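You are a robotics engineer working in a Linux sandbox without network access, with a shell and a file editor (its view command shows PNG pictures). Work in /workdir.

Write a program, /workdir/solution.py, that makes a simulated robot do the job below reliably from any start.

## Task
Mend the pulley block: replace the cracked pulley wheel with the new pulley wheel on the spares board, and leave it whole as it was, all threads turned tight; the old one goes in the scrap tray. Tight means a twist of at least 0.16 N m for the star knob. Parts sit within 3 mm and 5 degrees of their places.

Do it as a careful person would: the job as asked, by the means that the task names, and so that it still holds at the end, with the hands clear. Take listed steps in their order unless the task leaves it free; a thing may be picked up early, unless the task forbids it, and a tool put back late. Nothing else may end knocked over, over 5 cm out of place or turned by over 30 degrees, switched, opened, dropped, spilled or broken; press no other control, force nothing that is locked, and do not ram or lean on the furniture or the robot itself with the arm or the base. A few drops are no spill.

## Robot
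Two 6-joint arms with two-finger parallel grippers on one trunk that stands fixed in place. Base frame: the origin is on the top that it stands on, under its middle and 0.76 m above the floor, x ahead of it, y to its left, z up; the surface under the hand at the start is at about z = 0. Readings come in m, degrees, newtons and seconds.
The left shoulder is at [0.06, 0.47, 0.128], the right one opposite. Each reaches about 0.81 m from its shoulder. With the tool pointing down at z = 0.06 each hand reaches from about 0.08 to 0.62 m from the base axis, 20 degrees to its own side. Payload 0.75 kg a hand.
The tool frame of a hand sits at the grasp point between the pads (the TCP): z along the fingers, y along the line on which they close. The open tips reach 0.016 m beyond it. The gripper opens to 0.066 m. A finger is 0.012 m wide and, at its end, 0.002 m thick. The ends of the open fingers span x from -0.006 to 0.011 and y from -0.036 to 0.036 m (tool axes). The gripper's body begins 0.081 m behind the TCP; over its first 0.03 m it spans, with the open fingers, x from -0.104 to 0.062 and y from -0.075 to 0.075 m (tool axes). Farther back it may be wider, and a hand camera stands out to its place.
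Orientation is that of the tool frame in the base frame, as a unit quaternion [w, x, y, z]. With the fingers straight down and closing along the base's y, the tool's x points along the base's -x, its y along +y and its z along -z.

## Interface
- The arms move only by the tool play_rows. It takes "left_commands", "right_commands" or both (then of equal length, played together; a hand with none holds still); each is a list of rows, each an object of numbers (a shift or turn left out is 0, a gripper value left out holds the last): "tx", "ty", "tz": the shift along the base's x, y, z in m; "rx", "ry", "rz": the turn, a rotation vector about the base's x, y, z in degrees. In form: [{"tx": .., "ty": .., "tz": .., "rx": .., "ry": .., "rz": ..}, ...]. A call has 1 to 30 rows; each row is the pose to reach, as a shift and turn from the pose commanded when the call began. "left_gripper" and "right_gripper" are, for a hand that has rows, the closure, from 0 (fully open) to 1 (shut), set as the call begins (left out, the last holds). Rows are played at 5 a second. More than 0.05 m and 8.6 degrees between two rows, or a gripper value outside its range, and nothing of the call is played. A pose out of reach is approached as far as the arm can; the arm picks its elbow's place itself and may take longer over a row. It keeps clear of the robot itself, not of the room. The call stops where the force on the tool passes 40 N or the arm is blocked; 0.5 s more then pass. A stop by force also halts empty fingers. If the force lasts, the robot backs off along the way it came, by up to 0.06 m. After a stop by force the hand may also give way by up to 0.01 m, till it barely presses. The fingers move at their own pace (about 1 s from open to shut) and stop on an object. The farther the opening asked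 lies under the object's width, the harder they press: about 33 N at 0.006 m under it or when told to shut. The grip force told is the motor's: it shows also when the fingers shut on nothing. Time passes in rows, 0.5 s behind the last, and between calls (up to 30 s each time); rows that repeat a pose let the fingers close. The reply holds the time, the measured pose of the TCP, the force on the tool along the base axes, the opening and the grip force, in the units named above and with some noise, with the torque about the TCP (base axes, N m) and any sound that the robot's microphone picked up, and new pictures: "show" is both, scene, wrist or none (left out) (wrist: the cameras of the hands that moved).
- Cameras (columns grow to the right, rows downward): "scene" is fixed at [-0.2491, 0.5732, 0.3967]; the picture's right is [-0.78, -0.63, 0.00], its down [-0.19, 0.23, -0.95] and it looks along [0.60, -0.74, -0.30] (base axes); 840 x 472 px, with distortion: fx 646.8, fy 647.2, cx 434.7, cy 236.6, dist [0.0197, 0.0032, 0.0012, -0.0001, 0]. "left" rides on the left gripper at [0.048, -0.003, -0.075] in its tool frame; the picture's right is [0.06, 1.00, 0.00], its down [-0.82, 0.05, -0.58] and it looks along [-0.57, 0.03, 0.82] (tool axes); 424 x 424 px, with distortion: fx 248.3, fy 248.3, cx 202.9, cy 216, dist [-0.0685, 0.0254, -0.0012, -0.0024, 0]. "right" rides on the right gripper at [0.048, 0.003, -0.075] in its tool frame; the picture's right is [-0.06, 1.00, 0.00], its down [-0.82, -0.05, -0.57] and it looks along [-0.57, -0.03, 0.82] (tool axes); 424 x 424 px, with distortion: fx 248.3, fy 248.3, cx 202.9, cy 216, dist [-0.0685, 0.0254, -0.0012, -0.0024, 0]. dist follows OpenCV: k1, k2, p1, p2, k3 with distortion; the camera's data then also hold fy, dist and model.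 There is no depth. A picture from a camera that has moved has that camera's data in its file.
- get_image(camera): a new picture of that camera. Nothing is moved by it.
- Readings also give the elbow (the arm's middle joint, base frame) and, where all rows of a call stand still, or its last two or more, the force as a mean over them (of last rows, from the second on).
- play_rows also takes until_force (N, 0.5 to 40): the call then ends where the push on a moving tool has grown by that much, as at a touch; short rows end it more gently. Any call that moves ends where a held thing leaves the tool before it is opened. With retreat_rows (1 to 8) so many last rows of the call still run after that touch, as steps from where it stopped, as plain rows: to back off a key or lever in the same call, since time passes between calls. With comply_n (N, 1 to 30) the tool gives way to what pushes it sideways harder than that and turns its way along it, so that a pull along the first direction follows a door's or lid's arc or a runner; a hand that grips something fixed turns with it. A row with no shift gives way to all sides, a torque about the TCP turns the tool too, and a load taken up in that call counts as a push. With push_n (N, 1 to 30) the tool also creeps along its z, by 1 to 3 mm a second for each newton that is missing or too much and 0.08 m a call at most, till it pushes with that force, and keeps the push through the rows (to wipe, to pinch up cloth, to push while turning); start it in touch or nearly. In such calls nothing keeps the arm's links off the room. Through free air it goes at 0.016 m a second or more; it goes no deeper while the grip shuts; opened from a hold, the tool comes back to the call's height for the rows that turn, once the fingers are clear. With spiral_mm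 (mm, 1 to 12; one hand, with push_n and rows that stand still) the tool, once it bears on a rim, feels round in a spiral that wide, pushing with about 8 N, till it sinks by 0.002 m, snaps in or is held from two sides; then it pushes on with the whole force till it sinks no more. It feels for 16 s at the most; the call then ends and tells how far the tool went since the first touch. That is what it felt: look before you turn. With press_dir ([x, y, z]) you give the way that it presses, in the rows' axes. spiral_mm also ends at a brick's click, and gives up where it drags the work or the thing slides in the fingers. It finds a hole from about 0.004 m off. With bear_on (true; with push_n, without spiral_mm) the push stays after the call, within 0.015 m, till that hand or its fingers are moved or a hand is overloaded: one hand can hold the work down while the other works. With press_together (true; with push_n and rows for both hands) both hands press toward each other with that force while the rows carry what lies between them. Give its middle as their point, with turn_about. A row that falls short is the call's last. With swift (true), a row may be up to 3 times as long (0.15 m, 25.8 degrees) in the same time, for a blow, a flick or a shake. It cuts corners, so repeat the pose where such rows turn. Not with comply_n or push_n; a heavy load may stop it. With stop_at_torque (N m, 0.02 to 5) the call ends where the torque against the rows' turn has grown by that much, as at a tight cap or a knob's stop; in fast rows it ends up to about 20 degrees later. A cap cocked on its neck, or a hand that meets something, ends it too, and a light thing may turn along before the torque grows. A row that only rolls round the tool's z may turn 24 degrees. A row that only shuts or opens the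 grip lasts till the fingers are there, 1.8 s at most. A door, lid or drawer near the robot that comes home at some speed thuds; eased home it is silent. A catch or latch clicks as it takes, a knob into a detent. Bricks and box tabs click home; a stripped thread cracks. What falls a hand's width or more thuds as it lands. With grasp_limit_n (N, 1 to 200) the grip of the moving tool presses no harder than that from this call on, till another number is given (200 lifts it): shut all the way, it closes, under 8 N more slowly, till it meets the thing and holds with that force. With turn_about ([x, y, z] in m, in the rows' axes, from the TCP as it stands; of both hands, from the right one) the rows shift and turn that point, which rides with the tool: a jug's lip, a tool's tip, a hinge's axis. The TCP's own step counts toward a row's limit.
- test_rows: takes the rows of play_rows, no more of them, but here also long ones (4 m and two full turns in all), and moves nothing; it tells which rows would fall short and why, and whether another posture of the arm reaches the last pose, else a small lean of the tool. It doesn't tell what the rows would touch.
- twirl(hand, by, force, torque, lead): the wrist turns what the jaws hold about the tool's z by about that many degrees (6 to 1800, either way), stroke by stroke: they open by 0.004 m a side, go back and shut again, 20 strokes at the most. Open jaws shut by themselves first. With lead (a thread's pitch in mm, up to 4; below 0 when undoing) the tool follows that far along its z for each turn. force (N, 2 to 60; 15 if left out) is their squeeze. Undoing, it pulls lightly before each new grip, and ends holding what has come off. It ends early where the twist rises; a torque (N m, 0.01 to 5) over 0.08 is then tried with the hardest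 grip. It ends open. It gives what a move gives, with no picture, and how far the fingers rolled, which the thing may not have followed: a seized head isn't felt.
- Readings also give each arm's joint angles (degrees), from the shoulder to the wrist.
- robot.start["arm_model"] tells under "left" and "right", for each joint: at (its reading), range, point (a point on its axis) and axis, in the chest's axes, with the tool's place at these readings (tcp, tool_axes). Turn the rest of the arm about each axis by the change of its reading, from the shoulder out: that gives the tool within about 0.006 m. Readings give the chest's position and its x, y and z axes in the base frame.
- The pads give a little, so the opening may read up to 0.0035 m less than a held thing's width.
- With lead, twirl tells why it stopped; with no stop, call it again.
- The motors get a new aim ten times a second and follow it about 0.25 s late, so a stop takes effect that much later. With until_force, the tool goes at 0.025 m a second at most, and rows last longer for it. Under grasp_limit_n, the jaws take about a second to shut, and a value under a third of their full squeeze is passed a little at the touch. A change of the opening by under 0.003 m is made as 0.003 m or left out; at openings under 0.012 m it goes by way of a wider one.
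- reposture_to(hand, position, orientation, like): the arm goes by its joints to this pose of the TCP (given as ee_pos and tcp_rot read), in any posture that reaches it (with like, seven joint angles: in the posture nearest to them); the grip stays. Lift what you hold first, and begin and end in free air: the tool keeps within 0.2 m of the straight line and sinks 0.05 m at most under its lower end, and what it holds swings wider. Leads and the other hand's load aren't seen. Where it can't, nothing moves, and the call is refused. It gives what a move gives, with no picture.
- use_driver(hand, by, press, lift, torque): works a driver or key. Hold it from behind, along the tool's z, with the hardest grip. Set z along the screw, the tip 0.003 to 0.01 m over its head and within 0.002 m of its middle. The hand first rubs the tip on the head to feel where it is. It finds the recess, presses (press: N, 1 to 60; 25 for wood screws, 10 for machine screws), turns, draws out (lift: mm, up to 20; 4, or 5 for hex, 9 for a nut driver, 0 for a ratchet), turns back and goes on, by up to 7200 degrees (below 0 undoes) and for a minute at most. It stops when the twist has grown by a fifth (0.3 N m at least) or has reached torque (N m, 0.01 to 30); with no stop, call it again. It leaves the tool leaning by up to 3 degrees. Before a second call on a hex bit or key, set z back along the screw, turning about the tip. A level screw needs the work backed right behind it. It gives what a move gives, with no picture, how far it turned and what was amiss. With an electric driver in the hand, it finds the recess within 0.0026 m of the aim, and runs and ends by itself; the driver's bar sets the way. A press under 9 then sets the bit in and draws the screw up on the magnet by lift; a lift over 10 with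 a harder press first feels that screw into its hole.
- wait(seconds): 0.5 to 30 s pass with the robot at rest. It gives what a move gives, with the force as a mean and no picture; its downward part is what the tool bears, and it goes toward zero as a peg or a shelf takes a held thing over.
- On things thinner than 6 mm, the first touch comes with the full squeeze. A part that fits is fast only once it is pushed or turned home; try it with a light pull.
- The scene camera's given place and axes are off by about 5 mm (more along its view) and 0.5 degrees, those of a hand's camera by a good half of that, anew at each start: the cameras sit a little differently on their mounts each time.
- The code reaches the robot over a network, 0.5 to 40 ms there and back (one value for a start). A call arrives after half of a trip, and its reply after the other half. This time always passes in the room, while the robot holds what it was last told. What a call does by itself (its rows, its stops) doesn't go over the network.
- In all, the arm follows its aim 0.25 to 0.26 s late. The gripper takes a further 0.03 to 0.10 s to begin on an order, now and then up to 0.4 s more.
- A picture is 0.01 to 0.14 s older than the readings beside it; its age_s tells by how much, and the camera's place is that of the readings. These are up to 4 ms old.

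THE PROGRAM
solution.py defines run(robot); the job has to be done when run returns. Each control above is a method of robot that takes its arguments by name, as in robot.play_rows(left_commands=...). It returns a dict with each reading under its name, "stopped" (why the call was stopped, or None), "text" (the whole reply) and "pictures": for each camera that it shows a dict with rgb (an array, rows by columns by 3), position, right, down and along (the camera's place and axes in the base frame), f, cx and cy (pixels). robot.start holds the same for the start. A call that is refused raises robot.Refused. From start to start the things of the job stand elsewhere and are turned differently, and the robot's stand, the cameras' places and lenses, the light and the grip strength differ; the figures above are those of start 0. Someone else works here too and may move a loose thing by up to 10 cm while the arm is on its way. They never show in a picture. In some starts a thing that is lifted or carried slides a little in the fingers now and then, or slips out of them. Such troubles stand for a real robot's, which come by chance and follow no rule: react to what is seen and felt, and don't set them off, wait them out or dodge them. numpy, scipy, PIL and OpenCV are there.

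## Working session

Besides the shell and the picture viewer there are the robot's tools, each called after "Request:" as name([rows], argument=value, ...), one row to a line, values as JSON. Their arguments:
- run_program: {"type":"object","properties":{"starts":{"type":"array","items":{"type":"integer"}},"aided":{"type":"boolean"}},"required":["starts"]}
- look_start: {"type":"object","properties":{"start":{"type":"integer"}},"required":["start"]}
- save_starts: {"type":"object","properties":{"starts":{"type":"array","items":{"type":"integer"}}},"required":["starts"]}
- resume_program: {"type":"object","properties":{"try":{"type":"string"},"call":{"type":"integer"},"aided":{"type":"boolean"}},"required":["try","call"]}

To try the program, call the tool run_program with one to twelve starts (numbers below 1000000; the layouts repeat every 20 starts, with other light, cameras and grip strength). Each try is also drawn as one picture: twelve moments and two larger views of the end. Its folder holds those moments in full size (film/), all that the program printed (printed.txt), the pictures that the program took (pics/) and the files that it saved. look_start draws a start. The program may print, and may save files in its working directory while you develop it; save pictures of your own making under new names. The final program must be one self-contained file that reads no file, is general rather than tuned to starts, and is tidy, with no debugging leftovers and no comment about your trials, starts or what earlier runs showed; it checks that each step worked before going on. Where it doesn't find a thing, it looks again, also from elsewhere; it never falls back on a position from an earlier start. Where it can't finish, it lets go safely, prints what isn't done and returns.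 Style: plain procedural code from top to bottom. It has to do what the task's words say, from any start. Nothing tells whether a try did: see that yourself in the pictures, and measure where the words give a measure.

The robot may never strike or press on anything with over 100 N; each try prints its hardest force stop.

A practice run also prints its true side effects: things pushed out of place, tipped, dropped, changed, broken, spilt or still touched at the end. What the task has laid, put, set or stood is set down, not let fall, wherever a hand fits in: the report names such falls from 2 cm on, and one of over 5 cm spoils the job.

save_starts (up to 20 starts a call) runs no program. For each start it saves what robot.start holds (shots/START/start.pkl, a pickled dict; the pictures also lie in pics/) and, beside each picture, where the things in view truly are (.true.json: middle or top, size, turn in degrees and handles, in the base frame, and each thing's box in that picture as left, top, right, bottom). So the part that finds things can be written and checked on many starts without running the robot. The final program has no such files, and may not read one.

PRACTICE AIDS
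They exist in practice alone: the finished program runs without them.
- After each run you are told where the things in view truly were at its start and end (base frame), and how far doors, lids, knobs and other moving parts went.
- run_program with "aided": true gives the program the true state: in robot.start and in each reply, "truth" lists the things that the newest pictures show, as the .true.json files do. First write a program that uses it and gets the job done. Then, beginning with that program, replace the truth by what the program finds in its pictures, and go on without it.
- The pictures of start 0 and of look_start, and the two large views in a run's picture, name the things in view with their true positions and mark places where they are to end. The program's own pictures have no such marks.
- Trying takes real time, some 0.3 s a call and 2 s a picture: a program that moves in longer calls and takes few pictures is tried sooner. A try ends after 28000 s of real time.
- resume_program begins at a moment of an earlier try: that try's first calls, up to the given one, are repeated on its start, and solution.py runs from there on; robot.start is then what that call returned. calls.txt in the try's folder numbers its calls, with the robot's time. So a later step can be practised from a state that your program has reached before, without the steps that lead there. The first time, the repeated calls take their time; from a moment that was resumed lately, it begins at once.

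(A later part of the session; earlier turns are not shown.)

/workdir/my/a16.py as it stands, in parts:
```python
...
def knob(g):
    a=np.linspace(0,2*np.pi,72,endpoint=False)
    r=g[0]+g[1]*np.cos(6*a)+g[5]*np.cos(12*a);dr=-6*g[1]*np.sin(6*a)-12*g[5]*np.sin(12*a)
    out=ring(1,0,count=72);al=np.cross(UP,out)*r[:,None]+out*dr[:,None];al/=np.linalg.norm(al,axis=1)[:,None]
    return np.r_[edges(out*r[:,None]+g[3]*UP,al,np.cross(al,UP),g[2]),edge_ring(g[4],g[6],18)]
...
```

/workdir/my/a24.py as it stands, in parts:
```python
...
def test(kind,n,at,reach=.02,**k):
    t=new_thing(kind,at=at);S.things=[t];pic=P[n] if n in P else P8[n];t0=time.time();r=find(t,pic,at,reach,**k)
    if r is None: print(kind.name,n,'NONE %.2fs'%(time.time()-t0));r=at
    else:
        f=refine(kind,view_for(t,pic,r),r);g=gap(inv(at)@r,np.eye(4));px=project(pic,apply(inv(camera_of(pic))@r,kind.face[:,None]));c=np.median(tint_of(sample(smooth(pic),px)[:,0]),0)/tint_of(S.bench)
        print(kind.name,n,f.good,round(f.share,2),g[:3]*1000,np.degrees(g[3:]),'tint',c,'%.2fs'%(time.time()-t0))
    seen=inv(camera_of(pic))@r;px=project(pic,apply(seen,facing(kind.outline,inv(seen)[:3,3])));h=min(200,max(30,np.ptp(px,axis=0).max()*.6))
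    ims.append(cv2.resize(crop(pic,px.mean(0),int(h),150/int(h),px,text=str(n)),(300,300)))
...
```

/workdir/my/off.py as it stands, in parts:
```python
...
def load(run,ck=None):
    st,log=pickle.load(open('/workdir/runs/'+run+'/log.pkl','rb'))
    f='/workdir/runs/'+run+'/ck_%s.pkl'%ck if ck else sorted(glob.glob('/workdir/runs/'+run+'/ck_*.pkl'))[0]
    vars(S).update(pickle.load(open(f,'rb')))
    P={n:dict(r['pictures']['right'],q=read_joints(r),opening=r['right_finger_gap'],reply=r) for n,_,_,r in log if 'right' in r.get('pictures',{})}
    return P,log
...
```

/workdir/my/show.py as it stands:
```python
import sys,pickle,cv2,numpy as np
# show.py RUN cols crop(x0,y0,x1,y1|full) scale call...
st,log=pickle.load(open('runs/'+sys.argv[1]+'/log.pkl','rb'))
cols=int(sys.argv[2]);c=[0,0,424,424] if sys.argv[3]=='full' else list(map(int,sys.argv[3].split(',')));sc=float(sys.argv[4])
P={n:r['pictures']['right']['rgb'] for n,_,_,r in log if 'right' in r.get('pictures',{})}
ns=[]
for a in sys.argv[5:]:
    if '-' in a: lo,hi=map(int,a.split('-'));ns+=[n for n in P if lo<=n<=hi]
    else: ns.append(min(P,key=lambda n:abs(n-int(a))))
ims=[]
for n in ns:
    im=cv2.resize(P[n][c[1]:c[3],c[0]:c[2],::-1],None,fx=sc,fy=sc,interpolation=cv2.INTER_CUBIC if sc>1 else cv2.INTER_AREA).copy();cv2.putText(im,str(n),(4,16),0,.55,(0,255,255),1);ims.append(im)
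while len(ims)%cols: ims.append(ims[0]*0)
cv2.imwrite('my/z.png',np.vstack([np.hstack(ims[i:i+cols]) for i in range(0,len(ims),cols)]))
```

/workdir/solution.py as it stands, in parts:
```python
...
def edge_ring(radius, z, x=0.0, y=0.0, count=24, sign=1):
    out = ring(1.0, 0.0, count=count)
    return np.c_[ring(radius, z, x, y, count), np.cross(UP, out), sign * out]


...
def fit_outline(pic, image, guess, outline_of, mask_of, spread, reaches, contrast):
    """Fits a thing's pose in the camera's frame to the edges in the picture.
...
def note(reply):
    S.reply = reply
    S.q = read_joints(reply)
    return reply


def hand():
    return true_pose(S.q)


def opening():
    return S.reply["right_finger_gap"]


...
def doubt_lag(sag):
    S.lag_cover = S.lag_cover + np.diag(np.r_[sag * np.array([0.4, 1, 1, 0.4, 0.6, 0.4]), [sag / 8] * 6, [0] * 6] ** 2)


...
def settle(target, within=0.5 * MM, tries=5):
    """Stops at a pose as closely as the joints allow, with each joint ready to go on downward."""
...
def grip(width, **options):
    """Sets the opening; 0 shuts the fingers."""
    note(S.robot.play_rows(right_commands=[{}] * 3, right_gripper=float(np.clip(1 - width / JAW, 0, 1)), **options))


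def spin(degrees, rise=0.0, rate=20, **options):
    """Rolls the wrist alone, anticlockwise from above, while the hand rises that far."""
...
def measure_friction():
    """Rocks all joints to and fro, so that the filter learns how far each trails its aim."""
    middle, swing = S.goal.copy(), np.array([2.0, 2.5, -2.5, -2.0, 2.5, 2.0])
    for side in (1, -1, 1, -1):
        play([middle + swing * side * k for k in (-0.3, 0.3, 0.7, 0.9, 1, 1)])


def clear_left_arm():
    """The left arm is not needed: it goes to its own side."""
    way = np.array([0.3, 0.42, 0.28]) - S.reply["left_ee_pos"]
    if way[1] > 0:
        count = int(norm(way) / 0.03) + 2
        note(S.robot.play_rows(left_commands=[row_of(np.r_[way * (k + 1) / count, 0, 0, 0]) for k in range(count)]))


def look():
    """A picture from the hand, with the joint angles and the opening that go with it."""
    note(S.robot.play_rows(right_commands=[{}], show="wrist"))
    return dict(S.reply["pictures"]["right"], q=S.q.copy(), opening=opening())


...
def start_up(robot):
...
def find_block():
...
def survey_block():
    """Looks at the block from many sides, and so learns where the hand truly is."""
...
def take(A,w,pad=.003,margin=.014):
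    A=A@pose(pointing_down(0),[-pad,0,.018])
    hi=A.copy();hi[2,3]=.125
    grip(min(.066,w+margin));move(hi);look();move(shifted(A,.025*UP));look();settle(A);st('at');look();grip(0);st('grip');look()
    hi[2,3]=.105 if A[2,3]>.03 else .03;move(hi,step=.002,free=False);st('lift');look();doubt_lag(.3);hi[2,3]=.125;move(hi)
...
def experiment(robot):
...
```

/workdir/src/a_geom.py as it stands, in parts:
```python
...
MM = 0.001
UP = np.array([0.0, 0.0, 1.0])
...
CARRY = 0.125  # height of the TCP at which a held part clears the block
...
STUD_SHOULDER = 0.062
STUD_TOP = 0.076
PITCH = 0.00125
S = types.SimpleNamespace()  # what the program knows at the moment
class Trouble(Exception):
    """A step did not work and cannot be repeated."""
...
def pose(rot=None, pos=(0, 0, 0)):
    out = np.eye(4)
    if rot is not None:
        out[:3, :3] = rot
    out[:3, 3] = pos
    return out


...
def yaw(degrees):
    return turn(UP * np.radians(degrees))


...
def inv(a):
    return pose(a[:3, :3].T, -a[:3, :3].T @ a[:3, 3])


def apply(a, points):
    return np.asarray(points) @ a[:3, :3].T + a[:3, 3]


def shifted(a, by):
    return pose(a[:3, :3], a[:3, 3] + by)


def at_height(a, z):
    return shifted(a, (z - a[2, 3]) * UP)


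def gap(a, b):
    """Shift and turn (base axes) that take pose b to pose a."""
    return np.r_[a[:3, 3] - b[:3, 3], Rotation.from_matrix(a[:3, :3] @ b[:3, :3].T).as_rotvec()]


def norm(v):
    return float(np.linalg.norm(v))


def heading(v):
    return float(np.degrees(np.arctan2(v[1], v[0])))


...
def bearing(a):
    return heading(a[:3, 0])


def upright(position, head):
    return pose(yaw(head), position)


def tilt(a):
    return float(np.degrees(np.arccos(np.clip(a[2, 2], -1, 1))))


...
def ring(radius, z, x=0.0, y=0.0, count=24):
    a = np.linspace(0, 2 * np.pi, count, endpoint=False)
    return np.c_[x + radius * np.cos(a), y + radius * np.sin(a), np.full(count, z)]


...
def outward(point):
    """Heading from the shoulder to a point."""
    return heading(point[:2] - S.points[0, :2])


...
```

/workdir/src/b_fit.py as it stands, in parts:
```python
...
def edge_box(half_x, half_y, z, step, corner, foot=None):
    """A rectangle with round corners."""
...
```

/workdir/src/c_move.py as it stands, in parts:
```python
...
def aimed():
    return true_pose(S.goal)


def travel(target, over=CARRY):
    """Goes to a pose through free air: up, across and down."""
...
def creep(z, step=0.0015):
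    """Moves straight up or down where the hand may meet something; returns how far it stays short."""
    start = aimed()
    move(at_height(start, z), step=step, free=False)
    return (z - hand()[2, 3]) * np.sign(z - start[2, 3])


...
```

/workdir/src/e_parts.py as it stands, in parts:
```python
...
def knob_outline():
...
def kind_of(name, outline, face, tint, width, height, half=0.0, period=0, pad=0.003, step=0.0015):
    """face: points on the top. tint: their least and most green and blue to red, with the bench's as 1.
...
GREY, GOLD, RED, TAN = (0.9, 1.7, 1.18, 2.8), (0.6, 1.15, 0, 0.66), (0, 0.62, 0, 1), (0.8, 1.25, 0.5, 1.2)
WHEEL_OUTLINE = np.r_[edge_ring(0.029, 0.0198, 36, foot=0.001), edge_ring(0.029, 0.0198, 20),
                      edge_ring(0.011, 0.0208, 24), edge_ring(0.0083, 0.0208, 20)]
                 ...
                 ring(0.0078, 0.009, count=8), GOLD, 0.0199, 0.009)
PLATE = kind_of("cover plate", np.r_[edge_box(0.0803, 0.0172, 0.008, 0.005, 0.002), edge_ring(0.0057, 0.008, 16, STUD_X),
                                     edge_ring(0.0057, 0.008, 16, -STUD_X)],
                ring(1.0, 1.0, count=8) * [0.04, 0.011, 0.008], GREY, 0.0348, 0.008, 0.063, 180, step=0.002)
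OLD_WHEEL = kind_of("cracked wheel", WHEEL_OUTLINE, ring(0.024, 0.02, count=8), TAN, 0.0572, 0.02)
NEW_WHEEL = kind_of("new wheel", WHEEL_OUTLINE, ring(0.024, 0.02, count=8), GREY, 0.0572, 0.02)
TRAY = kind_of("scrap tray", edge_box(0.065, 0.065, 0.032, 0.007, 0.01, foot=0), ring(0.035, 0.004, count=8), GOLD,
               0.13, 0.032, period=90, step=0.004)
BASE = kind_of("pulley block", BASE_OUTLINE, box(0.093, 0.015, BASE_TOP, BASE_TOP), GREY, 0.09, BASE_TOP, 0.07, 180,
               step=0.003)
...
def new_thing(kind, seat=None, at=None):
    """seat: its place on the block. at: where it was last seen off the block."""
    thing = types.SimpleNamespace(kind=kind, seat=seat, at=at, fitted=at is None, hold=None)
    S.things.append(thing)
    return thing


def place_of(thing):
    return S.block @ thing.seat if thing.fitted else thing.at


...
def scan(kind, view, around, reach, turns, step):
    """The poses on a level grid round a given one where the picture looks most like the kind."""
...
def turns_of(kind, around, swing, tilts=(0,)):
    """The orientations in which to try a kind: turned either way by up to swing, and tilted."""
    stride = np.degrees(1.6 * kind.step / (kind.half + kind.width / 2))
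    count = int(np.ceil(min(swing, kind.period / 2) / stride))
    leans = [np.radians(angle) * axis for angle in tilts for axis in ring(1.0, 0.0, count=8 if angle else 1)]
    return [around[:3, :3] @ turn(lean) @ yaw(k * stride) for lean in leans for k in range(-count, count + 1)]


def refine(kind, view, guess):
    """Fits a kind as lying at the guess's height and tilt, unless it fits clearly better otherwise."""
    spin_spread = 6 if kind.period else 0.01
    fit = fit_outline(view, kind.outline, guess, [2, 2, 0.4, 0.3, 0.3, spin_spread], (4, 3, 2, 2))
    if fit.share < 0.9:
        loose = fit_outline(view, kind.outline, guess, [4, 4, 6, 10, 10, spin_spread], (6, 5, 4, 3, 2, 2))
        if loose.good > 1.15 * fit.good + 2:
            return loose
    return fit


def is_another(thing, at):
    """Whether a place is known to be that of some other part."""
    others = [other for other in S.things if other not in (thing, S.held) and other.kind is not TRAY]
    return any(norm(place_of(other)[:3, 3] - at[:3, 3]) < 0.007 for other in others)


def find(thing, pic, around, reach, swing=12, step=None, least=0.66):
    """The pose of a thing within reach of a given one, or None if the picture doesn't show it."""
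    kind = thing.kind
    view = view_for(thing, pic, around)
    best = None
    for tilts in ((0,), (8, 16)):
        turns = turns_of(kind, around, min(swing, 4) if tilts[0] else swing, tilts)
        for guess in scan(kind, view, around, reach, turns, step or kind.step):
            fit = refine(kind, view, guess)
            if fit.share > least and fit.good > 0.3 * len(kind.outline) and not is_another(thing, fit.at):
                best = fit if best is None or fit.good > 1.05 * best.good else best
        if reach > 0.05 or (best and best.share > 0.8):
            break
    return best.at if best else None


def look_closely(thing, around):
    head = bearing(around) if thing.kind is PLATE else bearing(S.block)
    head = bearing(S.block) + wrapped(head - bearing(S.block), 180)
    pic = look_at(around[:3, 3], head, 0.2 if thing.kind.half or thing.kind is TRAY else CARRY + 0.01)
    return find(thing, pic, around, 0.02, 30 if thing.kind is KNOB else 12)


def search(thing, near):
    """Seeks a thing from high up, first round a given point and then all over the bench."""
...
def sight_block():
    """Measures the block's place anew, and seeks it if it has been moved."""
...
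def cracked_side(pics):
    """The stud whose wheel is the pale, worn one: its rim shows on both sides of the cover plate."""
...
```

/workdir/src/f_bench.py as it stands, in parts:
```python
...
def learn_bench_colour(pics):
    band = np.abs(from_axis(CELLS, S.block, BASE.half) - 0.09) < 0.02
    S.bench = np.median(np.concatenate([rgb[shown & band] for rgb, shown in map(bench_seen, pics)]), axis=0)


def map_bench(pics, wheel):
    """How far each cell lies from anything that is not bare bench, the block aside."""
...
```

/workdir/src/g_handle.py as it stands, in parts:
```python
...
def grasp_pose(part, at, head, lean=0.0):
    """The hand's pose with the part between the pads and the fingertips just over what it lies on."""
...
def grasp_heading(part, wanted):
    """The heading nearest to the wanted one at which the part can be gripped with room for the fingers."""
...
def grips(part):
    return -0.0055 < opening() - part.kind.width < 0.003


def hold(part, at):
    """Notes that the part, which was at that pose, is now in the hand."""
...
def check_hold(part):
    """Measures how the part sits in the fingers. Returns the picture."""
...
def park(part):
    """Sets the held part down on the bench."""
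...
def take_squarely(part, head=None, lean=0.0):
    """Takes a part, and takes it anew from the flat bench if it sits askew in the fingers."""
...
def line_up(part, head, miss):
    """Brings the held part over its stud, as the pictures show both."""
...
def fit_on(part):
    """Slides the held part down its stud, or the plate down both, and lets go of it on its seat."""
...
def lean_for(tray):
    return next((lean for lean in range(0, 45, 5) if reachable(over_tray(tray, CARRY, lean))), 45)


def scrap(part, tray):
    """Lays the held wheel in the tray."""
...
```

```bash
cd /workdir && python3 - <<'E'
import re
p='src/e_parts.py';s=open(p).read()
a=s.index('WHEEL_OUTLINE =');b=s.index('PLATE = kind_of')
s=s[:a]+'''INWARD = np.array([1, 1, 1, 1, 1, 1, -1, -1, -1, 1])  # makes an outline that of a bore
WHEEL_OUTLINE = np.r_[edge_ring(0.029, 0.0201, 36, foot=0.002), edge_ring(0.029, 0.0201, 20),
                      edge_ring(0.011, 0.021, 24), edge_ring(0.0083, 0.021, 20)]
KNOB = kind_of("star knob", knob_outline(), ring(0.011, 0.025, count=8), RED, 0.0392, 0.0255, period=60, pad=0)
WASHER = kind_of("washer", np.r_[edge_ring(0.0119, 0.0083, 28, foot=0.0006), edge_ring(0.012, 0.0083, 16),
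                                 edge_ring(0.0055, 0.0083, 16)], ring(0.0087, 0.008, count=8), GREY, 0.0238, 0.008)
SPACER = kind_of("spacer", np.r_[edge_ring(0.0099, 0.0086, 36, foot=0.0003),
                                 edge_ring(0.0058, 0.0087, 16, foot=0.0002) * INWARD],
                 ring(0.0078, 0.009, count=8), GOLD, 0.0199, 0.009)
'''+s[b:]
s=s.replace("edge_box(0.065, 0.065, 0.032, 0.007, 0.01, foot=0)","edge_box(0.065, 0.065, 0.032, 0.007, 0.01, foot=0.01)")
s=s.replace('''    others = [other for other in S.things if other not in (thing, S.held) and other.kind is not TRAY]
''','''    others = [other for other in S.things if other is not thing and other is not S.held and other.kind is not TRAY]
''')
a=s.index('def refine(');b=s.index('def is_another')
s=s[:a]+'''def refine(kind, view, guess, loosely):
    """Fits a kind as lying at about the guess's height and tilt."""
    spin_spread = 6 if kind.period else 0.01
    if loosely:
        return fit_outline(view, kind.outline, guess, [4, 4, 5, 8, 8, spin_spread], (6, 5, 4, 3, 2, 2))
    return fit_outline(view, kind.outline, guess, [2, 2, 0.5, 0.3, 0.3, spin_spread], (4, 3, 2, 2))


'''+s[b:]
a=s.index('    best = None\n    for tilts');b=s.index('def look_closely')
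s=s[:a]+'''    best, merit = None, 0.3 * len(kind.outline)
    for tilts, weight in (((0,), 1), ((0, 8, 16), 0.8)):
        turns = turns_of(kind, around, swing if weight == 1 else min(swing, 4), tilts)
        for guess in scan(kind, view, around, reach, turns, step or kind.step):
            fit = refine(kind, view, guess, weight < 1)
            if fit.share > least and weight * fit.good > merit and not is_another(thing, fit.at):
                best, merit = fit, 1.05 * weight * fit.good
        if reach > 0.05 or (best and best.share > 0.78):
            break
    return best.at if best else None


'''+s[b:]
open(p,'w').write(s)
E
cat > src/h_knob.py <<'E'


# ---------------------------------------------------------------- the knobs

ROLL = 150  # each stroke rolls the wrist from this angle on one side to the same on the other
TIGHT = 0.25  # twist to which a knob is tightened, N m


def grip_knob(knob, roll):
    """Grips a knob that is on its thread by two lobes, with the wrist rolled to about that angle."""
    for attempt in range(4):
        at = place_of(knob)
        grip(KNOB.width + 0.016)
        if norm(gap(at, aimed())[:2]) > 0.005:
            travel(grasp_pose(knob, shifted(at, 0.035 * UP), outward(at[:3, 3]) - roll))
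        else:
            spin(S.goal[5] - roll, rate=23)
        seen = find(knob, look(), at, 0.007, 30)
        if seen is not None:
            S.block = shifted(S.block, (seen[:3, 3] - at[:3, 3]) * [1, 1, 0])
            knob.seat = upright(knob.seat[:3, 3], bearing(seen) - bearing(S.block))
            wanted = outward(seen[:3, 3]) - roll + 15 * np.sign(roll)
            target = grasp_pose(knob, place_of(knob), grasp_heading(knob, wanted))
            settle(target, 0.6 * MM)
            grip(0)
            if opening() > KNOB.width - 0.0032 and grips(knob):
                return
            grip(KNOB.width + 0.016)
        travel(at_height(aimed(), CARRY + 0.01))
        sight_block()
    raise Trouble("the star knob could not be gripped")


def turn_knob(knob, degrees, rate, **options):
    """Turns the gripped knob anticlockwise and follows its thread. Returns how far it went."""
    before = S.q[5]
    spin(degrees, PITCH * degrees / 360, rate, free=False, **options)
    done = before - S.q[5]
    knob.seat = shifted(knob.seat, PITCH * done / 360 * UP) @ pose(yaw(done))
    return done


def comes_off():
    """Pulls lightly at the gripped knob, and eases off again if the thread holds it."""
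    z = hand()[2, 3]
    if creep(z + 0.0055, 0.002) < 0.0027:
        return True
    creep(z, 0.002)
    return False


def unscrew(knob):
    """Turns a knob off its stud and keeps it in the hand."""
    sight_block()
    for _ in range(16):
        grip_knob(knob, ROLL)
        if knob.seat[2, 3] < KNOB_FOOT + 0.1 * MM:
            turn_knob(knob, 30, 5)
        turn_knob(knob, S.goal[5] + ROLL, 20)
        at = place_of(knob)
        at = inv(hand()) @ at_height(at, at[2, 3])
        if knob.seat[2, 3] > STUD_TOP - 0.003 and comes_off():
            hold(knob, hand() @ at)
            creep(hand()[2, 3] + 0.012, 0.003)
            doubt_lag(0.3)
            check_hold(knob)
            return
    raise Trouble("the star knob did not come off")


def start_thread(knob):
    """Sets the held knob on the stud's tip and turns it until the thread holds it."""
    for miss in ([0, 0], [0, 0], [0.001, 0], [-0.001, 0], [0, 0.001], [0, -0.001]):
        stud = apply(S.block, knob.seat[:3, 3])
        target = line_up(knob, outward(stud) + ROLL + 15 - bearing(S.block), np.array(miss))
        settle(target, 0.4 * MM)
        lead = target[2, 3] - STUD_TOP - 0.004
        creep(lead + STUD_TOP - 0.003, 0.001)
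        spin(S.goal[5] - ROLL - 15, -PITCH, 10, free=False, stop_at_torque=0.15)
        if S.reply["stopped"]:
            spin(S.goal[5] + ROLL + 15, PITCH, 10, free=False)
        at = inv(S.block) @ hand() @ knob.hold
        if not comes_off():
            knob.seat = upright(np.r_[knob.seat[:2, 3], at[2, 3]], bearing(at))
            knob.fitted, S.held = True, None
            return
        creep(target[2, 3] + 0.008, 0.003)
        sight_block()
    raise Trouble("the star knob did not find its thread")


def twist_felt():
    """The twist about the tool's axis, as a mean of several readings."""
    readings = []
    for _ in range(4):
        note(S.robot.play_rows(right_commands=[{}]))
        readings.append(S.reply["right_moment"] @ -hand()[:3, 2])
    return np.mean(readings)


def screw_home(knob):
    """Turns a knob that is on its thread down to the washer and tightens it."""
    idle = []
    for _ in range(14):
        grip_knob(knob, -ROLL)
        near = knob.seat[2, 3] < KNOB_FOOT + 0.003
        turn_knob(knob, S.goal[5] - ROLL, 7 if near else 15, stop_at_torque=0.12)
        if not S.reply["stopped"]:
            idle.append(twist_felt())
            continue
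        while S.goal[5] < ROLL + 15:
            if twist_felt() - np.median(idle or [0.08]) > TIGHT:
                return
            turn_knob(knob, -3, 3)
    raise Trouble("the star knob did not get tight")
E
sed -i 's/^STUD_TOP = 0.076/STUD_TOP = 0.076\nKNOB_FOOT = 0.0665/' src/a_geom.py
cat > src/z_run.py <<'E'


# ---------------------------------------------------------------- the job

def get_ready(robot):
    """Finds the block, the spare wheel and the tray."""
    start_up(robot)
    clear_left_arm()
    find_block()
    measure_friction()
    pics = survey_block()
    learn_bench_colour(pics)
    side = cracked_side(pics)
    for x in (side, -side):
        new_thing(KNOB, pose(None, [x, 0, KNOB_FOOT]))
    for x in (side, -side):
        new_thing(WASHER, pose(None, [x, 0, 0.058]))
    new_thing(PLATE, pose(None, [0, 0, 0.05]))
    new_thing(SPACER, pose(None, [side, 0, 0.041]))
    new_thing(OLD_WHEEL, pose(None, [side, 0, 0.021]))
    wheel = new_thing(NEW_WHEEL, pose(None, [side, 0, 0.021]), shifted(S.block, [0.03, -0.27, 0]))
    wheel.at = search(wheel, wheel.at[:3, 3])
    tray = new_thing(TRAY, None, shifted(S.block, [0, 0.2, 0]))
    tray.at = search(tray, tray.at[:3, 3])
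    map_bench(pics + S.pics, wheel)


def take_off(part):
    if part.kind is KNOB and part.fitted:
        unscrew(part)
    else:
        take(part)
    park(part)


def throw_out(wheel, tray):
    lean = lean_for(tray)
    take(wheel, bearing(S.block), lean)
    scrap(wheel, tray)


def put_on(part):
    if part.kind is NEW_WHEEL:
        take_squarely(part, heading(S.block[:3, 3] - part.at[:3, 3]), -10)
    else:
        take_squarely(part)
    sight_block()
    if part.kind is KNOB:
        start_thread(part)
        screw_home(part)
        grip(KNOB.width + 0.016)
        travel(at_height(aimed(), CARRY + 0.01))
    else:
        fit_on(part)


def job(robot):
    get_ready(robot)
    *stack, old, new, tray = S.things
    for part in stack:
        take_off(part)
    throw_out(old, tray)
    for part in [new] + stack[::-1]:
        put_on(part)
    travel(at_height(aimed(), 0.22))
E
cat > my/dev.py <<'E'


# dev helpers, appended after the program's source
import pickle, glob, time, os, copy, functools, traceback
np.set_printoptions(precision=2,suppress=True,linewidth=200)
KINDS={k.name:k for k in (KNOB,WASHER,SPACER,PLATE,OLD_WHEEL,NEW_WHEEL,TRAY,BASE)}
class Rec:
    def __init__(s,robot): s.r=robot;s.start=robot.start;s.Refused=robot.Refused;s.log=[];s.n=0
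    def __getattr__(s,name):
        f=getattr(s.r,name)
        def g(**k):
            r=f(**k);s.n+=1;s.log.append((s.n,name,k,r))
            if r.get('stopped'): print(' '*DEPTH[0],s.n,'STOPPED',r['stopped'])
            for key in r:
                if 'sound' in key or 'heard' in key: print(' '*DEPTH[0],s.n,'SOUND',key,r[key])
            return r
        return g
def truth(name,r=None):
    t=(r or S.reply).get('truth',[]);t=t['things'] if isinstance(t,dict) else t
    return [(x['centre'],x['yaw'],x['tilt']) for x in t if x['name']==name]
def checkpoint(tag):
    d={k:v for k,v in vars(S).items() if k not in ('robot','pics')};d['calls']=S.robot.n
    pickle.dump(d,open('ck_%s.pkl'%tag,'wb'))
def restore(robot,path):
    d=pickle.load(open('/workdir/runs/'+path,'rb'));robot.n=d.pop('calls');vars(S).update(d);S.robot=robot;S.pics=[]
    for t in S.things: t.kind=KINDS[t.kind.name]
def state():
    h=inv(S.block)@hand() if S.block is not None else hand();r=S.reply
    return 'hand %s h%.0f z%s q7 %.0f gap %.1f F%s M%s'%(np.round(h[:3,3]*1000,1),heading(-h[:3,0]),np.round(np.degrees(h[:2,2]),1),S.q[5],1000*opening(),r['right_ft_force'],r['right_moment'])
def st(tag=''): print(S.robot.n,tag,state())
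def extra():
    print('   >>',[l for l in S.reply['text'].split('\n') if not l.startswith(('left','right_','chest','time','right joints'))])
def short(v):
    if isinstance(v,np.ndarray) and v.shape==(4,4): return '<%s y%.0f t%.1f>'%(np.round(v[:3,3]*1000,1),bearing(v),tilt(v))
    if isinstance(v,types.SimpleNamespace):
        if hasattr(v,'kind'): return v.kind.name
        if hasattr(v,'share'): return 'fit(%d %.2f %s)'%(v.good,v.share,short(v.at))
        return getattr(v,'name','ns')
    if isinstance(v,dict): return 'pic'
    if isinstance(v,(float,np.floating)): return '%.4g'%v
    if isinstance(v,(list,tuple)): return '[..]'
    return str(v)
DEPTH=[0];TRUE={'star knob':'star knob','washer':'nylon washer','spacer':'brass spacer','cover plate':'cover plate','cracked wheel':'cracked pulley wheel','new wheel':'pulley wheel','scrap tray':'scrap tray'}
def trace(name,enter=False,after=None):
    f=globals()[name]
    def g(*a,**k):
        text='%s(%s)'%(name,', '.join(map(short,a)))
        if enter: print(' '*DEPTH[0]+'%d > %s'%(S.robot.n if hasattr(S,'robot') else 0,text))
        if enter=='ck' and hasattr(S,'robot'): checkpoint('%d'%S.robot.n)
        DEPTH[0]+=1
        try: r=f(*a,**k)
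        finally: DEPTH[0]-=1
        if not enter or after: print(' '*DEPTH[0]+'%d %s -> %s %s'%(S.robot.n,name if enter else text,short(r),after(r,*a) if after else ''))
        return r
    globals()[name]=g
FITS=[]
_refine=refine
def refine(*a):
    f=_refine(*a);FITS.append(f);return f
def after_find(r,thing,*a):
    fs=[f for f in FITS if r is not None and f.at is r] or sorted(FITS,key=lambda f:-f.good)[:1];del FITS[:]
    out=' '.join('%d %.2f'%(f.good,f.share) for f in fs)
    t=truth(TRUE[thing.kind.name])
    if t and r is not None:
        c=apply(r,[0,0,thing.kind.height/2]);b=min(t,key=lambda x:norm(c-x[0]));out+=' true-est %s yaw %s tilt %s'%(np.round((b[0]-c)*1000,1),b[1],b[2])
    return out
def after_block(r,*a):
    t=truth('pulley bracket');return short(S.block)+(' true %s'%(t[0],) if t else '')
def setup_trace():
    for n in ('take_off','throw_out','put_on','screw_home'): trace(n,'ck')
    for n in ('take','park','fit_on','unscrew','start_thread','scrap','search','locate','try_to_take','sight_block','line_up','grip_knob','lower'): trace(n,True)
    trace('find',after=after_find);trace('track_block',after=after_block)
    trace('survey_block',after=lambda r:'%d views cal %s fingers %s lag %s '%(len(S.views),S.cal,S.finger_view is not None,S.lag)+after_block(r))
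    trace('check_hold',after=lambda r,p:short(p.hold))
    for n in ('creep','grip','settle','turn_knob','comes_off','twist_felt'): trace(n,after=lambda *a:state())
    trace('free_spot');trace('cracked_side')
def run(robot):
    robot=Rec(robot);setup_trace();t=time.time()
    try: experiment(robot)
    except Exception: print(traceback.format_exc()[-1200:])
    finally:
        pickle.dump((robot.start,robot.log),open('log.pkl','wb'));print('calls',robot.n,'real %.0f'%(time.time()-t),'sim',S.reply['time_s'])
E
cat > mk.sh <<'E'
#!/bin/sh
# mk.sh EXPERIMENT.py : dev build
cd /workdir; cat src/[a-z]_*.py my/dev.py $1 > solution.py; python3 -m py_compile solution.py
E
echo 'def experiment(robot): job(robot)' > my/full.py; ./mk.sh my/full.py; sed -i 's/refine(kind,view_for(t,pic,r),r)/refine(kind,view_for(t,pic,r),r,False)/' my/a24.py; python3 my/a24.py
```

```text
[164.73 139.48 104.77] -0.05
True
washer 240 51 0.85 [-0.4   0.45 -0.08] [-0.  0. -0.] tint [1.13 1.38] 0.05s
washer 457 53 0.88 [-0.33  0.25  0.03] [-0.   -0.01  0.  ] tint [1.13 1.38] 0.05s
washer 232 39 0.8 [-0.32  0.08 -0.16] [-0.   -0.01  0.  ] tint [1.14 1.4 ] 0.11s
washer 474 33 0.67 [-0.12  0.19  0.25] [-0.01 -0.05 -0.  ] tint [1.14 1.42] 0.12s
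washer 216 37 0.84 [0.01 0.18 0.13] [ 0.01 -0.02 -0.  ] tint [1.14 1.41] 0.05s
washer 218 41 0.91 [-0.04  0.37  0.23] [-0.01 -0.03  0.  ] tint [1.14 1.42] 0.05s
washer 482 37 0.84 [0.8  0.46 0.14] [ 0.   -0.01 -0.  ] tint [1.14 1.41] 0.05s
spacer 323 44 0.85 [ 0.03 -0.24  0.04] [-0.   -0.01  0.  ] tint [0.86 0.37] 0.04s
spacer 395 49 0.94 [ 0.   -0.3   0.01] [-0.    0.02 -0.  ] tint [0.86 0.34] 0.05s
spacer 315 38 0.88 [ 0.74  0.03 -0.07] [ 0.01 -0.03  0.  ] tint [0.87 0.31] 0.05s
spacer 410 29 0.69 [-0.13  0.01  0.15] [-0. -0. -0.] tint [0.86 0.31] 0.11s
spacer 301 23 0.68 [-0.93  0.44  0.08] [ 0.    0.01 -0.  ] tint [0.88 0.42] 0.09s
spacer 418 26 0.74 [-0.47  1.5   3.15] [ 10.26 -14.6   -0.43] tint [0.91 0.6 ] 0.09s
cracked wheel 349 85 0.85 [ 0.19  1.89 -0.46] [ 0.    0.04 -0.  ] tint [1.01 0.93] 0.06s
cracked wheel 363 81 0.81 [ 0.27  1.79 -0.23] [-0.   -0.04  0.  ] tint [1.01 0.91] 0.06s
cracked wheel 341 73 0.85 [ 1.06  0.09 -0.08] [-0.1  -0.05 -0.  ] tint [1.02 0.92] 0.05s
cracked wheel 380 84 0.98 [-0.07  0.17 -1.29] [-0.03 -0.01 -0.  ] tint [1.01 0.92] 0.05s
cover plate 423 101 1.0 [0.47 0.52 0.08] [-0.01 -0.11  0.3 ] tint [1.17 1.48] 0.10s
cover plate 425 84 0.87 [ 0.34  0.6  -0.01] [-0.   -0.27  0.13] tint [1.13 1.44] 0.10s
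cover plate 285 73 0.85 [-0.19  0.2   0.43] [-0.02 -0.34  0.27] tint [1.13 1.44] 0.06s
cover plate 442 74 0.83 [-0.86 -0.03 -0.56] [ 0.01 -0.07  0.3 ] tint [1.13 1.43] 0.06s
star knob 240 76 1.0 [-0.98 -1.39 -0.06] [ -0.     0.03 -34.31] tint [0.49 0.58] 0.07s
star knob 98 56 0.95 [-0.59 -0.35  1.08] [  0.06  -0.07 -32.8 ] tint [0.44 0.54] 0.06s
scrap tray 17 63 0.81 [-0.72  1.47 -1.46] [ 1.48  2.43 -0.99] tint [0.9  0.36] 0.17s
scrap tray 3 51 0.61 [ 0.56 97.37 -0.11] [  0.02  -0.13 -12.12] tint [0.9  0.34] 0.16s
new wheel 3 NONE 0.12s
spacer 351 42 0.81 [ -5.14 -61.82   0.05] [-0.03 -0.   -0.  ] tint [0.87 0.42] 0.08s
washer 351 60 1.0 [-50.5  -60.91  -0.07] [-0.01  0.   -0.  ] tint [1.12 1.36] 0.12s
cover plate 351 87 0.97 [  0.17 -90.14  -0.06] [ 0.02 -0.05  0.2 ] tint [1.15 1.48] 3.32s
star knob 351 66 0.87 [ 98.52 -15.42  -0.14] [ -0.02   0.01 -15.66] tint [0.46 0.54] 0.29s
```

Request:
run_program(starts=[2], aided=true)

```text
start 2: the program ran to its end; ended at 119 s after 55 calls; force stops 0; side effects: none; picture: runs/010_start2/film.png
truly, at the start (base frame, m): pulley bracket middle [0.19, -0.08, 0.038], turned -93.0 degrees; pulley wheel middle [0.193, -0.03, 0.031], turned -93.0 degrees; nylon washer middle [0.193, -0.03, 0.062], turned -93.0 degrees; brass spacer middle [0.188, -0.13, 0.046], turned -93.0 degrees; pulley wheel middle [0.299, -0.332, 0.018], turned 107.0 degrees; nylon washer middle [0.188, -0.13, 0.062], turned -93.0 degrees; cover plate middle [0.19, -0.08, 0.054], turned -93.0 degrees; star knob middle [0.193, -0.03, 0.079], turned -93.0 degrees; star knob middle [0.188, -0.13, 0.079], turned -93.0 degrees; cracked pulley wheel middle [0.188, -0.13, 0.031], turned -93.0 degrees; scrap top [0.2, 0.132,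 0.004], turned -101.0 degrees; pulley block leaflet middle [0.506, -0.012, 0.133], turned -110.0 degrees; scrap tray middle [0.2, 0.132, 0.016], turned -101.0 degrees; spares board middle [0.319, -0.392, 0.011], turned -75.0 degrees
truly, at the end (base frame, m): pulley bracket middle [0.19, -0.08, 0.038], turned -93.0 degrees; pulley wheel middle [0.193, -0.03, 0.031], turned -93.0 degrees; nylon washer middle [0.193, -0.03, 0.062], turned -93.0 degrees; brass spacer middle [0.188, -0.13, 0.046], turned -93.0 degrees; pulley wheel middle [0.299, -0.332, 0.018], turned 107.0 degrees; nylon washer middle [0.188, -0.13, 0.062], turned -93.0 degrees; cover plate middle [0.19, -0.08, 0.054], turned -93.0 degrees; star knob middle [0.193, -0.03, 0.079], turned -93.0 degrees; star knob middle [0.188, -0.13, 0.079], turned -93.0 degrees; cracked pulley wheel middle [0.188, -0.13, 0.031], turned -93.0 degrees; scrap top [0.2, 0.132, 0.004], turned -101.0 degrees; scrap tray middle [0.2, 0.132, 0.016], turned -101.0 degrees; pulley block leaflet middle [0.506, -0.012, 0.133], turned -110.0 degrees; tee shirt middle [0.486, 0.36, 0.022], its own corners (two of the hem, then the upper outer ends) [[0.741, 0.246, 0.003], [0.741, 0.408, 0.009], [0.396, 0.455, 0.035], [0.385, 0.253, 0.046]], the middle of its top edge [0.265, 0.364, 0.008], 34% lying open; shorts middle [0.489, 0.559, 0.01], its own corners (two of the hem, then the upper outer ends) [[0.227, 0.656, 0.002], [0.277, 0.425, 0.002], [0.742, 0.488, 0.014], [0.687, 0.686, 0.002]], the middle of its top edge [0.722, 0.569, 0.006], 49% lying open; sports vest middle [0.47, 0.657, 0.037], its own corners (two of the hem, then the upper outer ends) [[0.264, 0.697, 0.002], [0.693, 0.634, 0.009], [0.564, 0.665, 0.041], [0.338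, 0.698, 0.04]], the middle of its top edge [0.446, 0.671, 0.072], 30% lying open
truly, parts that move: table box left latch turns from 0 (shut) to 150 (open) degrees: 148 at the start, 148 to 148 on the way, 148 at the end; table box carry handle turns from 0 (shut) to 92 (open) degrees: -0 at the start, -0 to -0 on the way, -0 at the end
0.65
 37 find(new wheel, pic, <[ 225.2 -348.8   10. ] y0 t0.0>, 0.2, 180, 0.0024, 0.5) -> None 45 0.45
 39 find(new wheel, pic, <[ 300. -300.    0.] y0 t0.0>, 0.2, 180, 0.0024, 0.5) -> None 48 0.48
 39 find(new wheel, pic, <[ 300. -300.   10.] y0 t0.0>, 0.2, 180, 0.0024, 0.5) -> <[ 304.8 -331.7   10. ] y-0 t0.0> 73 0.73 true-est [-5.8 -0.3 -2. ] yaw 107.0 tilt 18
 41 find(new wheel, pic, <[ 304.8 -331.7   10. ] y-0 t0.0>, 0.02, 12) -> None 61 0.61
 43 find(new wheel, pic, <[ 140. -300.    0.] y0 t0.0>, 0.2, 180, 0.0024, 0.5) -> None 48 0.48
 43 find(new wheel, pic, <[ 140. -300.   10.] y0 t0.0>, 0.2, 180, 0.0024, 0.5) -> None 39 0.39
 45 find(new wheel, pic, <[ 300. -450.    0.] y0 t0.0>, 0.2, 180, 0.0024, 0.5) -> None 44 0.44
 45 find(new wheel, pic, <[ 300. -450.   10.] y0 t0.0>, 0.2, 180, 0.0024, 0.5) -> None 50 0.50
 47 find(new wheel, pic, <[ 300. -150.    0.] y0 t0.0>, 0.2, 180, 0.0024, 0.5) -> None 29 0.39
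 47 find(new wheel, pic, <[ 300. -150.   10.] y0 t0.0>, 0.2, 180, 0.0024, 0.5) -> None 33 0.33
 49 find(new wheel, pic, <[ 140. -150.    0.] y0 t0.0>, 0.2, 180, 0.0024, 0.5) -> None 33 0.33
 49 find(new wheel, pic, <[ 140. -150.   10.] y0 t0.0>, 0.2, 180, 0.0024, 0.5) -> None 35 0.35
 51 find(new wheel, pic, <[ 300. -600.    0.] y0 t0.0>, 0.2, 180, 0.0024, 0.5) -> None 17 0.20
 51 find(new wheel, pic, <[ 300. -600.   10.] y0 t0.0>, 0.2, 180, 0.0024, 0.5) -> None 18 0.22
 53 find(new wheel, pic, <[300.   0.   0.] y0 t0.0>, 0.2, 180, 0.0024, 0.5) -> None 28 0.32
 53 find(new wheel, pic, <[300.   0.  10.] y0 t0.0>, 0.2, 180, 0.0024, 0.5) -> None 29 0.39
 55 find(new wheel, pic, <[300. 120.   0.] y0 t0.0>, 0.2, 180, 0.0024, 0.5) -> None 25 0.25
 55 find(new wheel, pic, <[300. 120.  10.] y0 t0.0>, 0.2, 180, 0.0024, 0.5) -> None 25 0.29
Traceback (most recent call last):
  File "solution.py", line 1450, in run
    try: experiment(robot)
         ~~~~~~~~~~^^^^^^^
  File "solution.py", line 1454, in experiment
    def experiment(robot): job(robot)
                           ~~~^^^^^^^
  File "solution.py", line 1364, in job
    get_ready(robot)
    ~~~~~~~~~^^^^^^^
  File "solution.py", line 1328, in get_ready
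    wheel.at = search(wheel, wheel.at[:3, 3])
               ~~~~~~^^^^^^^^^^^^^^^^^^^^^^^^
  File "solution.py", line 1422, in g
    try: r=f(*a,**k)
           ~^^^^^^^^
  File "solution.py", line 871, in search
    raise Trouble("the %s was not found" % thing.kind.name)
<run_path>.Trouble: the new wheel was not found

calls 55 real 63 sim 119.5
```

```bash
cd /workdir && wc -l src/* solution.py; cut -c1-260 runs/010_start2/printed.txt | head -20; python3 my/show.py 010_start2 3 full 1.2 31-41
```

```text
   258 src/a_geom.py
   122 src/b_fit.py
   197 src/c_move.py
   134 src/d_block.py
   207 src/e_parts.py
    59 src/f_bench.py
   214 src/g_handle.py
   115 src/h_knob.py
    65 src/z_run.py
  1454 solution.py
  2825 total
29 survey_block() -> [..] 12 views cal [-0.    0.01 -0.49  0.45 -0.98  3.17 -0.    0.02 -0.06  3.06  2.8  -0.   -1.58 -2.54 -0.17 -0.08  0.01  0.08] fingers True lag [-0.09 -1.59 -0.33 -0.08  0.16 -0.09  0.17  0.89  0.49  0.15  0.13  0.25 -0.4   0.38 -6.27  0.
29 cracked_side([..]) -> -0.05 
29 > search(new wheel, [ 0.23 -0.35  0.  ])
 31 find(new wheel, pic, <[ 225.2 -348.8    0. ] y0 t0.0>, 0.2, 180, 0.0024, 0.5) -> <[ 307.2 -329.3   -0. ] y0 t0.0> 52 0.52 true-est [-8.2 -2.7  8. ] yaw 107.0 tilt 18
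 33 find(new wheel, pic, <[ 307.2 -329.3   -0. ] y0 t0.0>, 0.02, 12) -> None 63 0.63
 33 find(new wheel, pic, <[ 225.2 -348.8   10. ] y0 t0.0>, 0.2, 180, 0.0024, 0.5) -> None 40 0.40
 35 find(new wheel, pic, <[ 225.2 -348.8    0. ] y0 t0.0>, 0.2, 180, 0.0024, 0.5) -> <[ 308.7 -330.    -0. ] y-0 t0.0> 55 0.55 true-est [-9.7 -2.   8. ] yaw 107.0 tilt 18
 37 find(new wheel, pic, <[ 308.7 -330.    -0. ] y-0 t0.0>, 0.02, 12) -> None 65 0.65
 37 find(new wheel, pic, <[ 225.2 -348.8   10. ] y0 t0.0>, 0.2, 180, 0.0024, 0.5) -> None 45 0.45
 39 find(new wheel, pic, <[ 300. -300.    0.] y0 t0.0>, 0.2, 180, 0.0024, 0.5) -> None 48 0.48
 39 find(new wheel, pic, <[ 300. -300.   10.] y0 t0.0>, 0.2, 180, 0.0024, 0.5) -> <[ 304.8 -331.7   10. ] y-0 t0.0> 73 0.73 true-est [-5.8 -0.3 -2. ] yaw 107.0 tilt 18
 41 find(new wheel, pic, <[ 304.8 -331.7   10. ] y-0 t0.0>, 0.02, 12) -> None 61 0.61
 43 find(new wheel, pic, <[ 140. -300.    0.] y0 t0.0>, 0.2, 180, 0.0024, 0.5) -> None 48 0.48
 43 find(new wheel, pic, <[ 140. -300.   10.] y0 t0.0>, 0.2, 180, 0.0024, 0.5) -> None 39 0.39
 45 find(new wheel, pic, <[ 300. -450.    0.] y0 t0.0>, 0.2, 180, 0.0024, 0.5) -> None 44 0.44
 45 find(new wheel, pic, <[ 300. -450.   10.] y0 t0.0>, 0.2, 180, 0.0024, 0.5) -> None 50 0.50
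 47 find(new wheel, pic, <[ 300. -150.    0.] y0 t0.0>, 0.2, 180, 0.0024, 0.5) -> None 29 0.39
 47 find(new wheel, pic, <[ 300. -150.   10.] y0 t0.0>, 0.2, 180, 0.0024, 0.5) -> None 33 0.33
 49 find(new wheel, pic, <[ 140. -150.    0.] y0 t0.0>, 0.2, 180, 0.0024, 0.5) -> None 33 0.33
 49 find(new wheel, pic, <[ 140. -150.   10.] y0 t0.0>, 0.2, 180, 0.0024, 0.5) -> None 35 0.35
```

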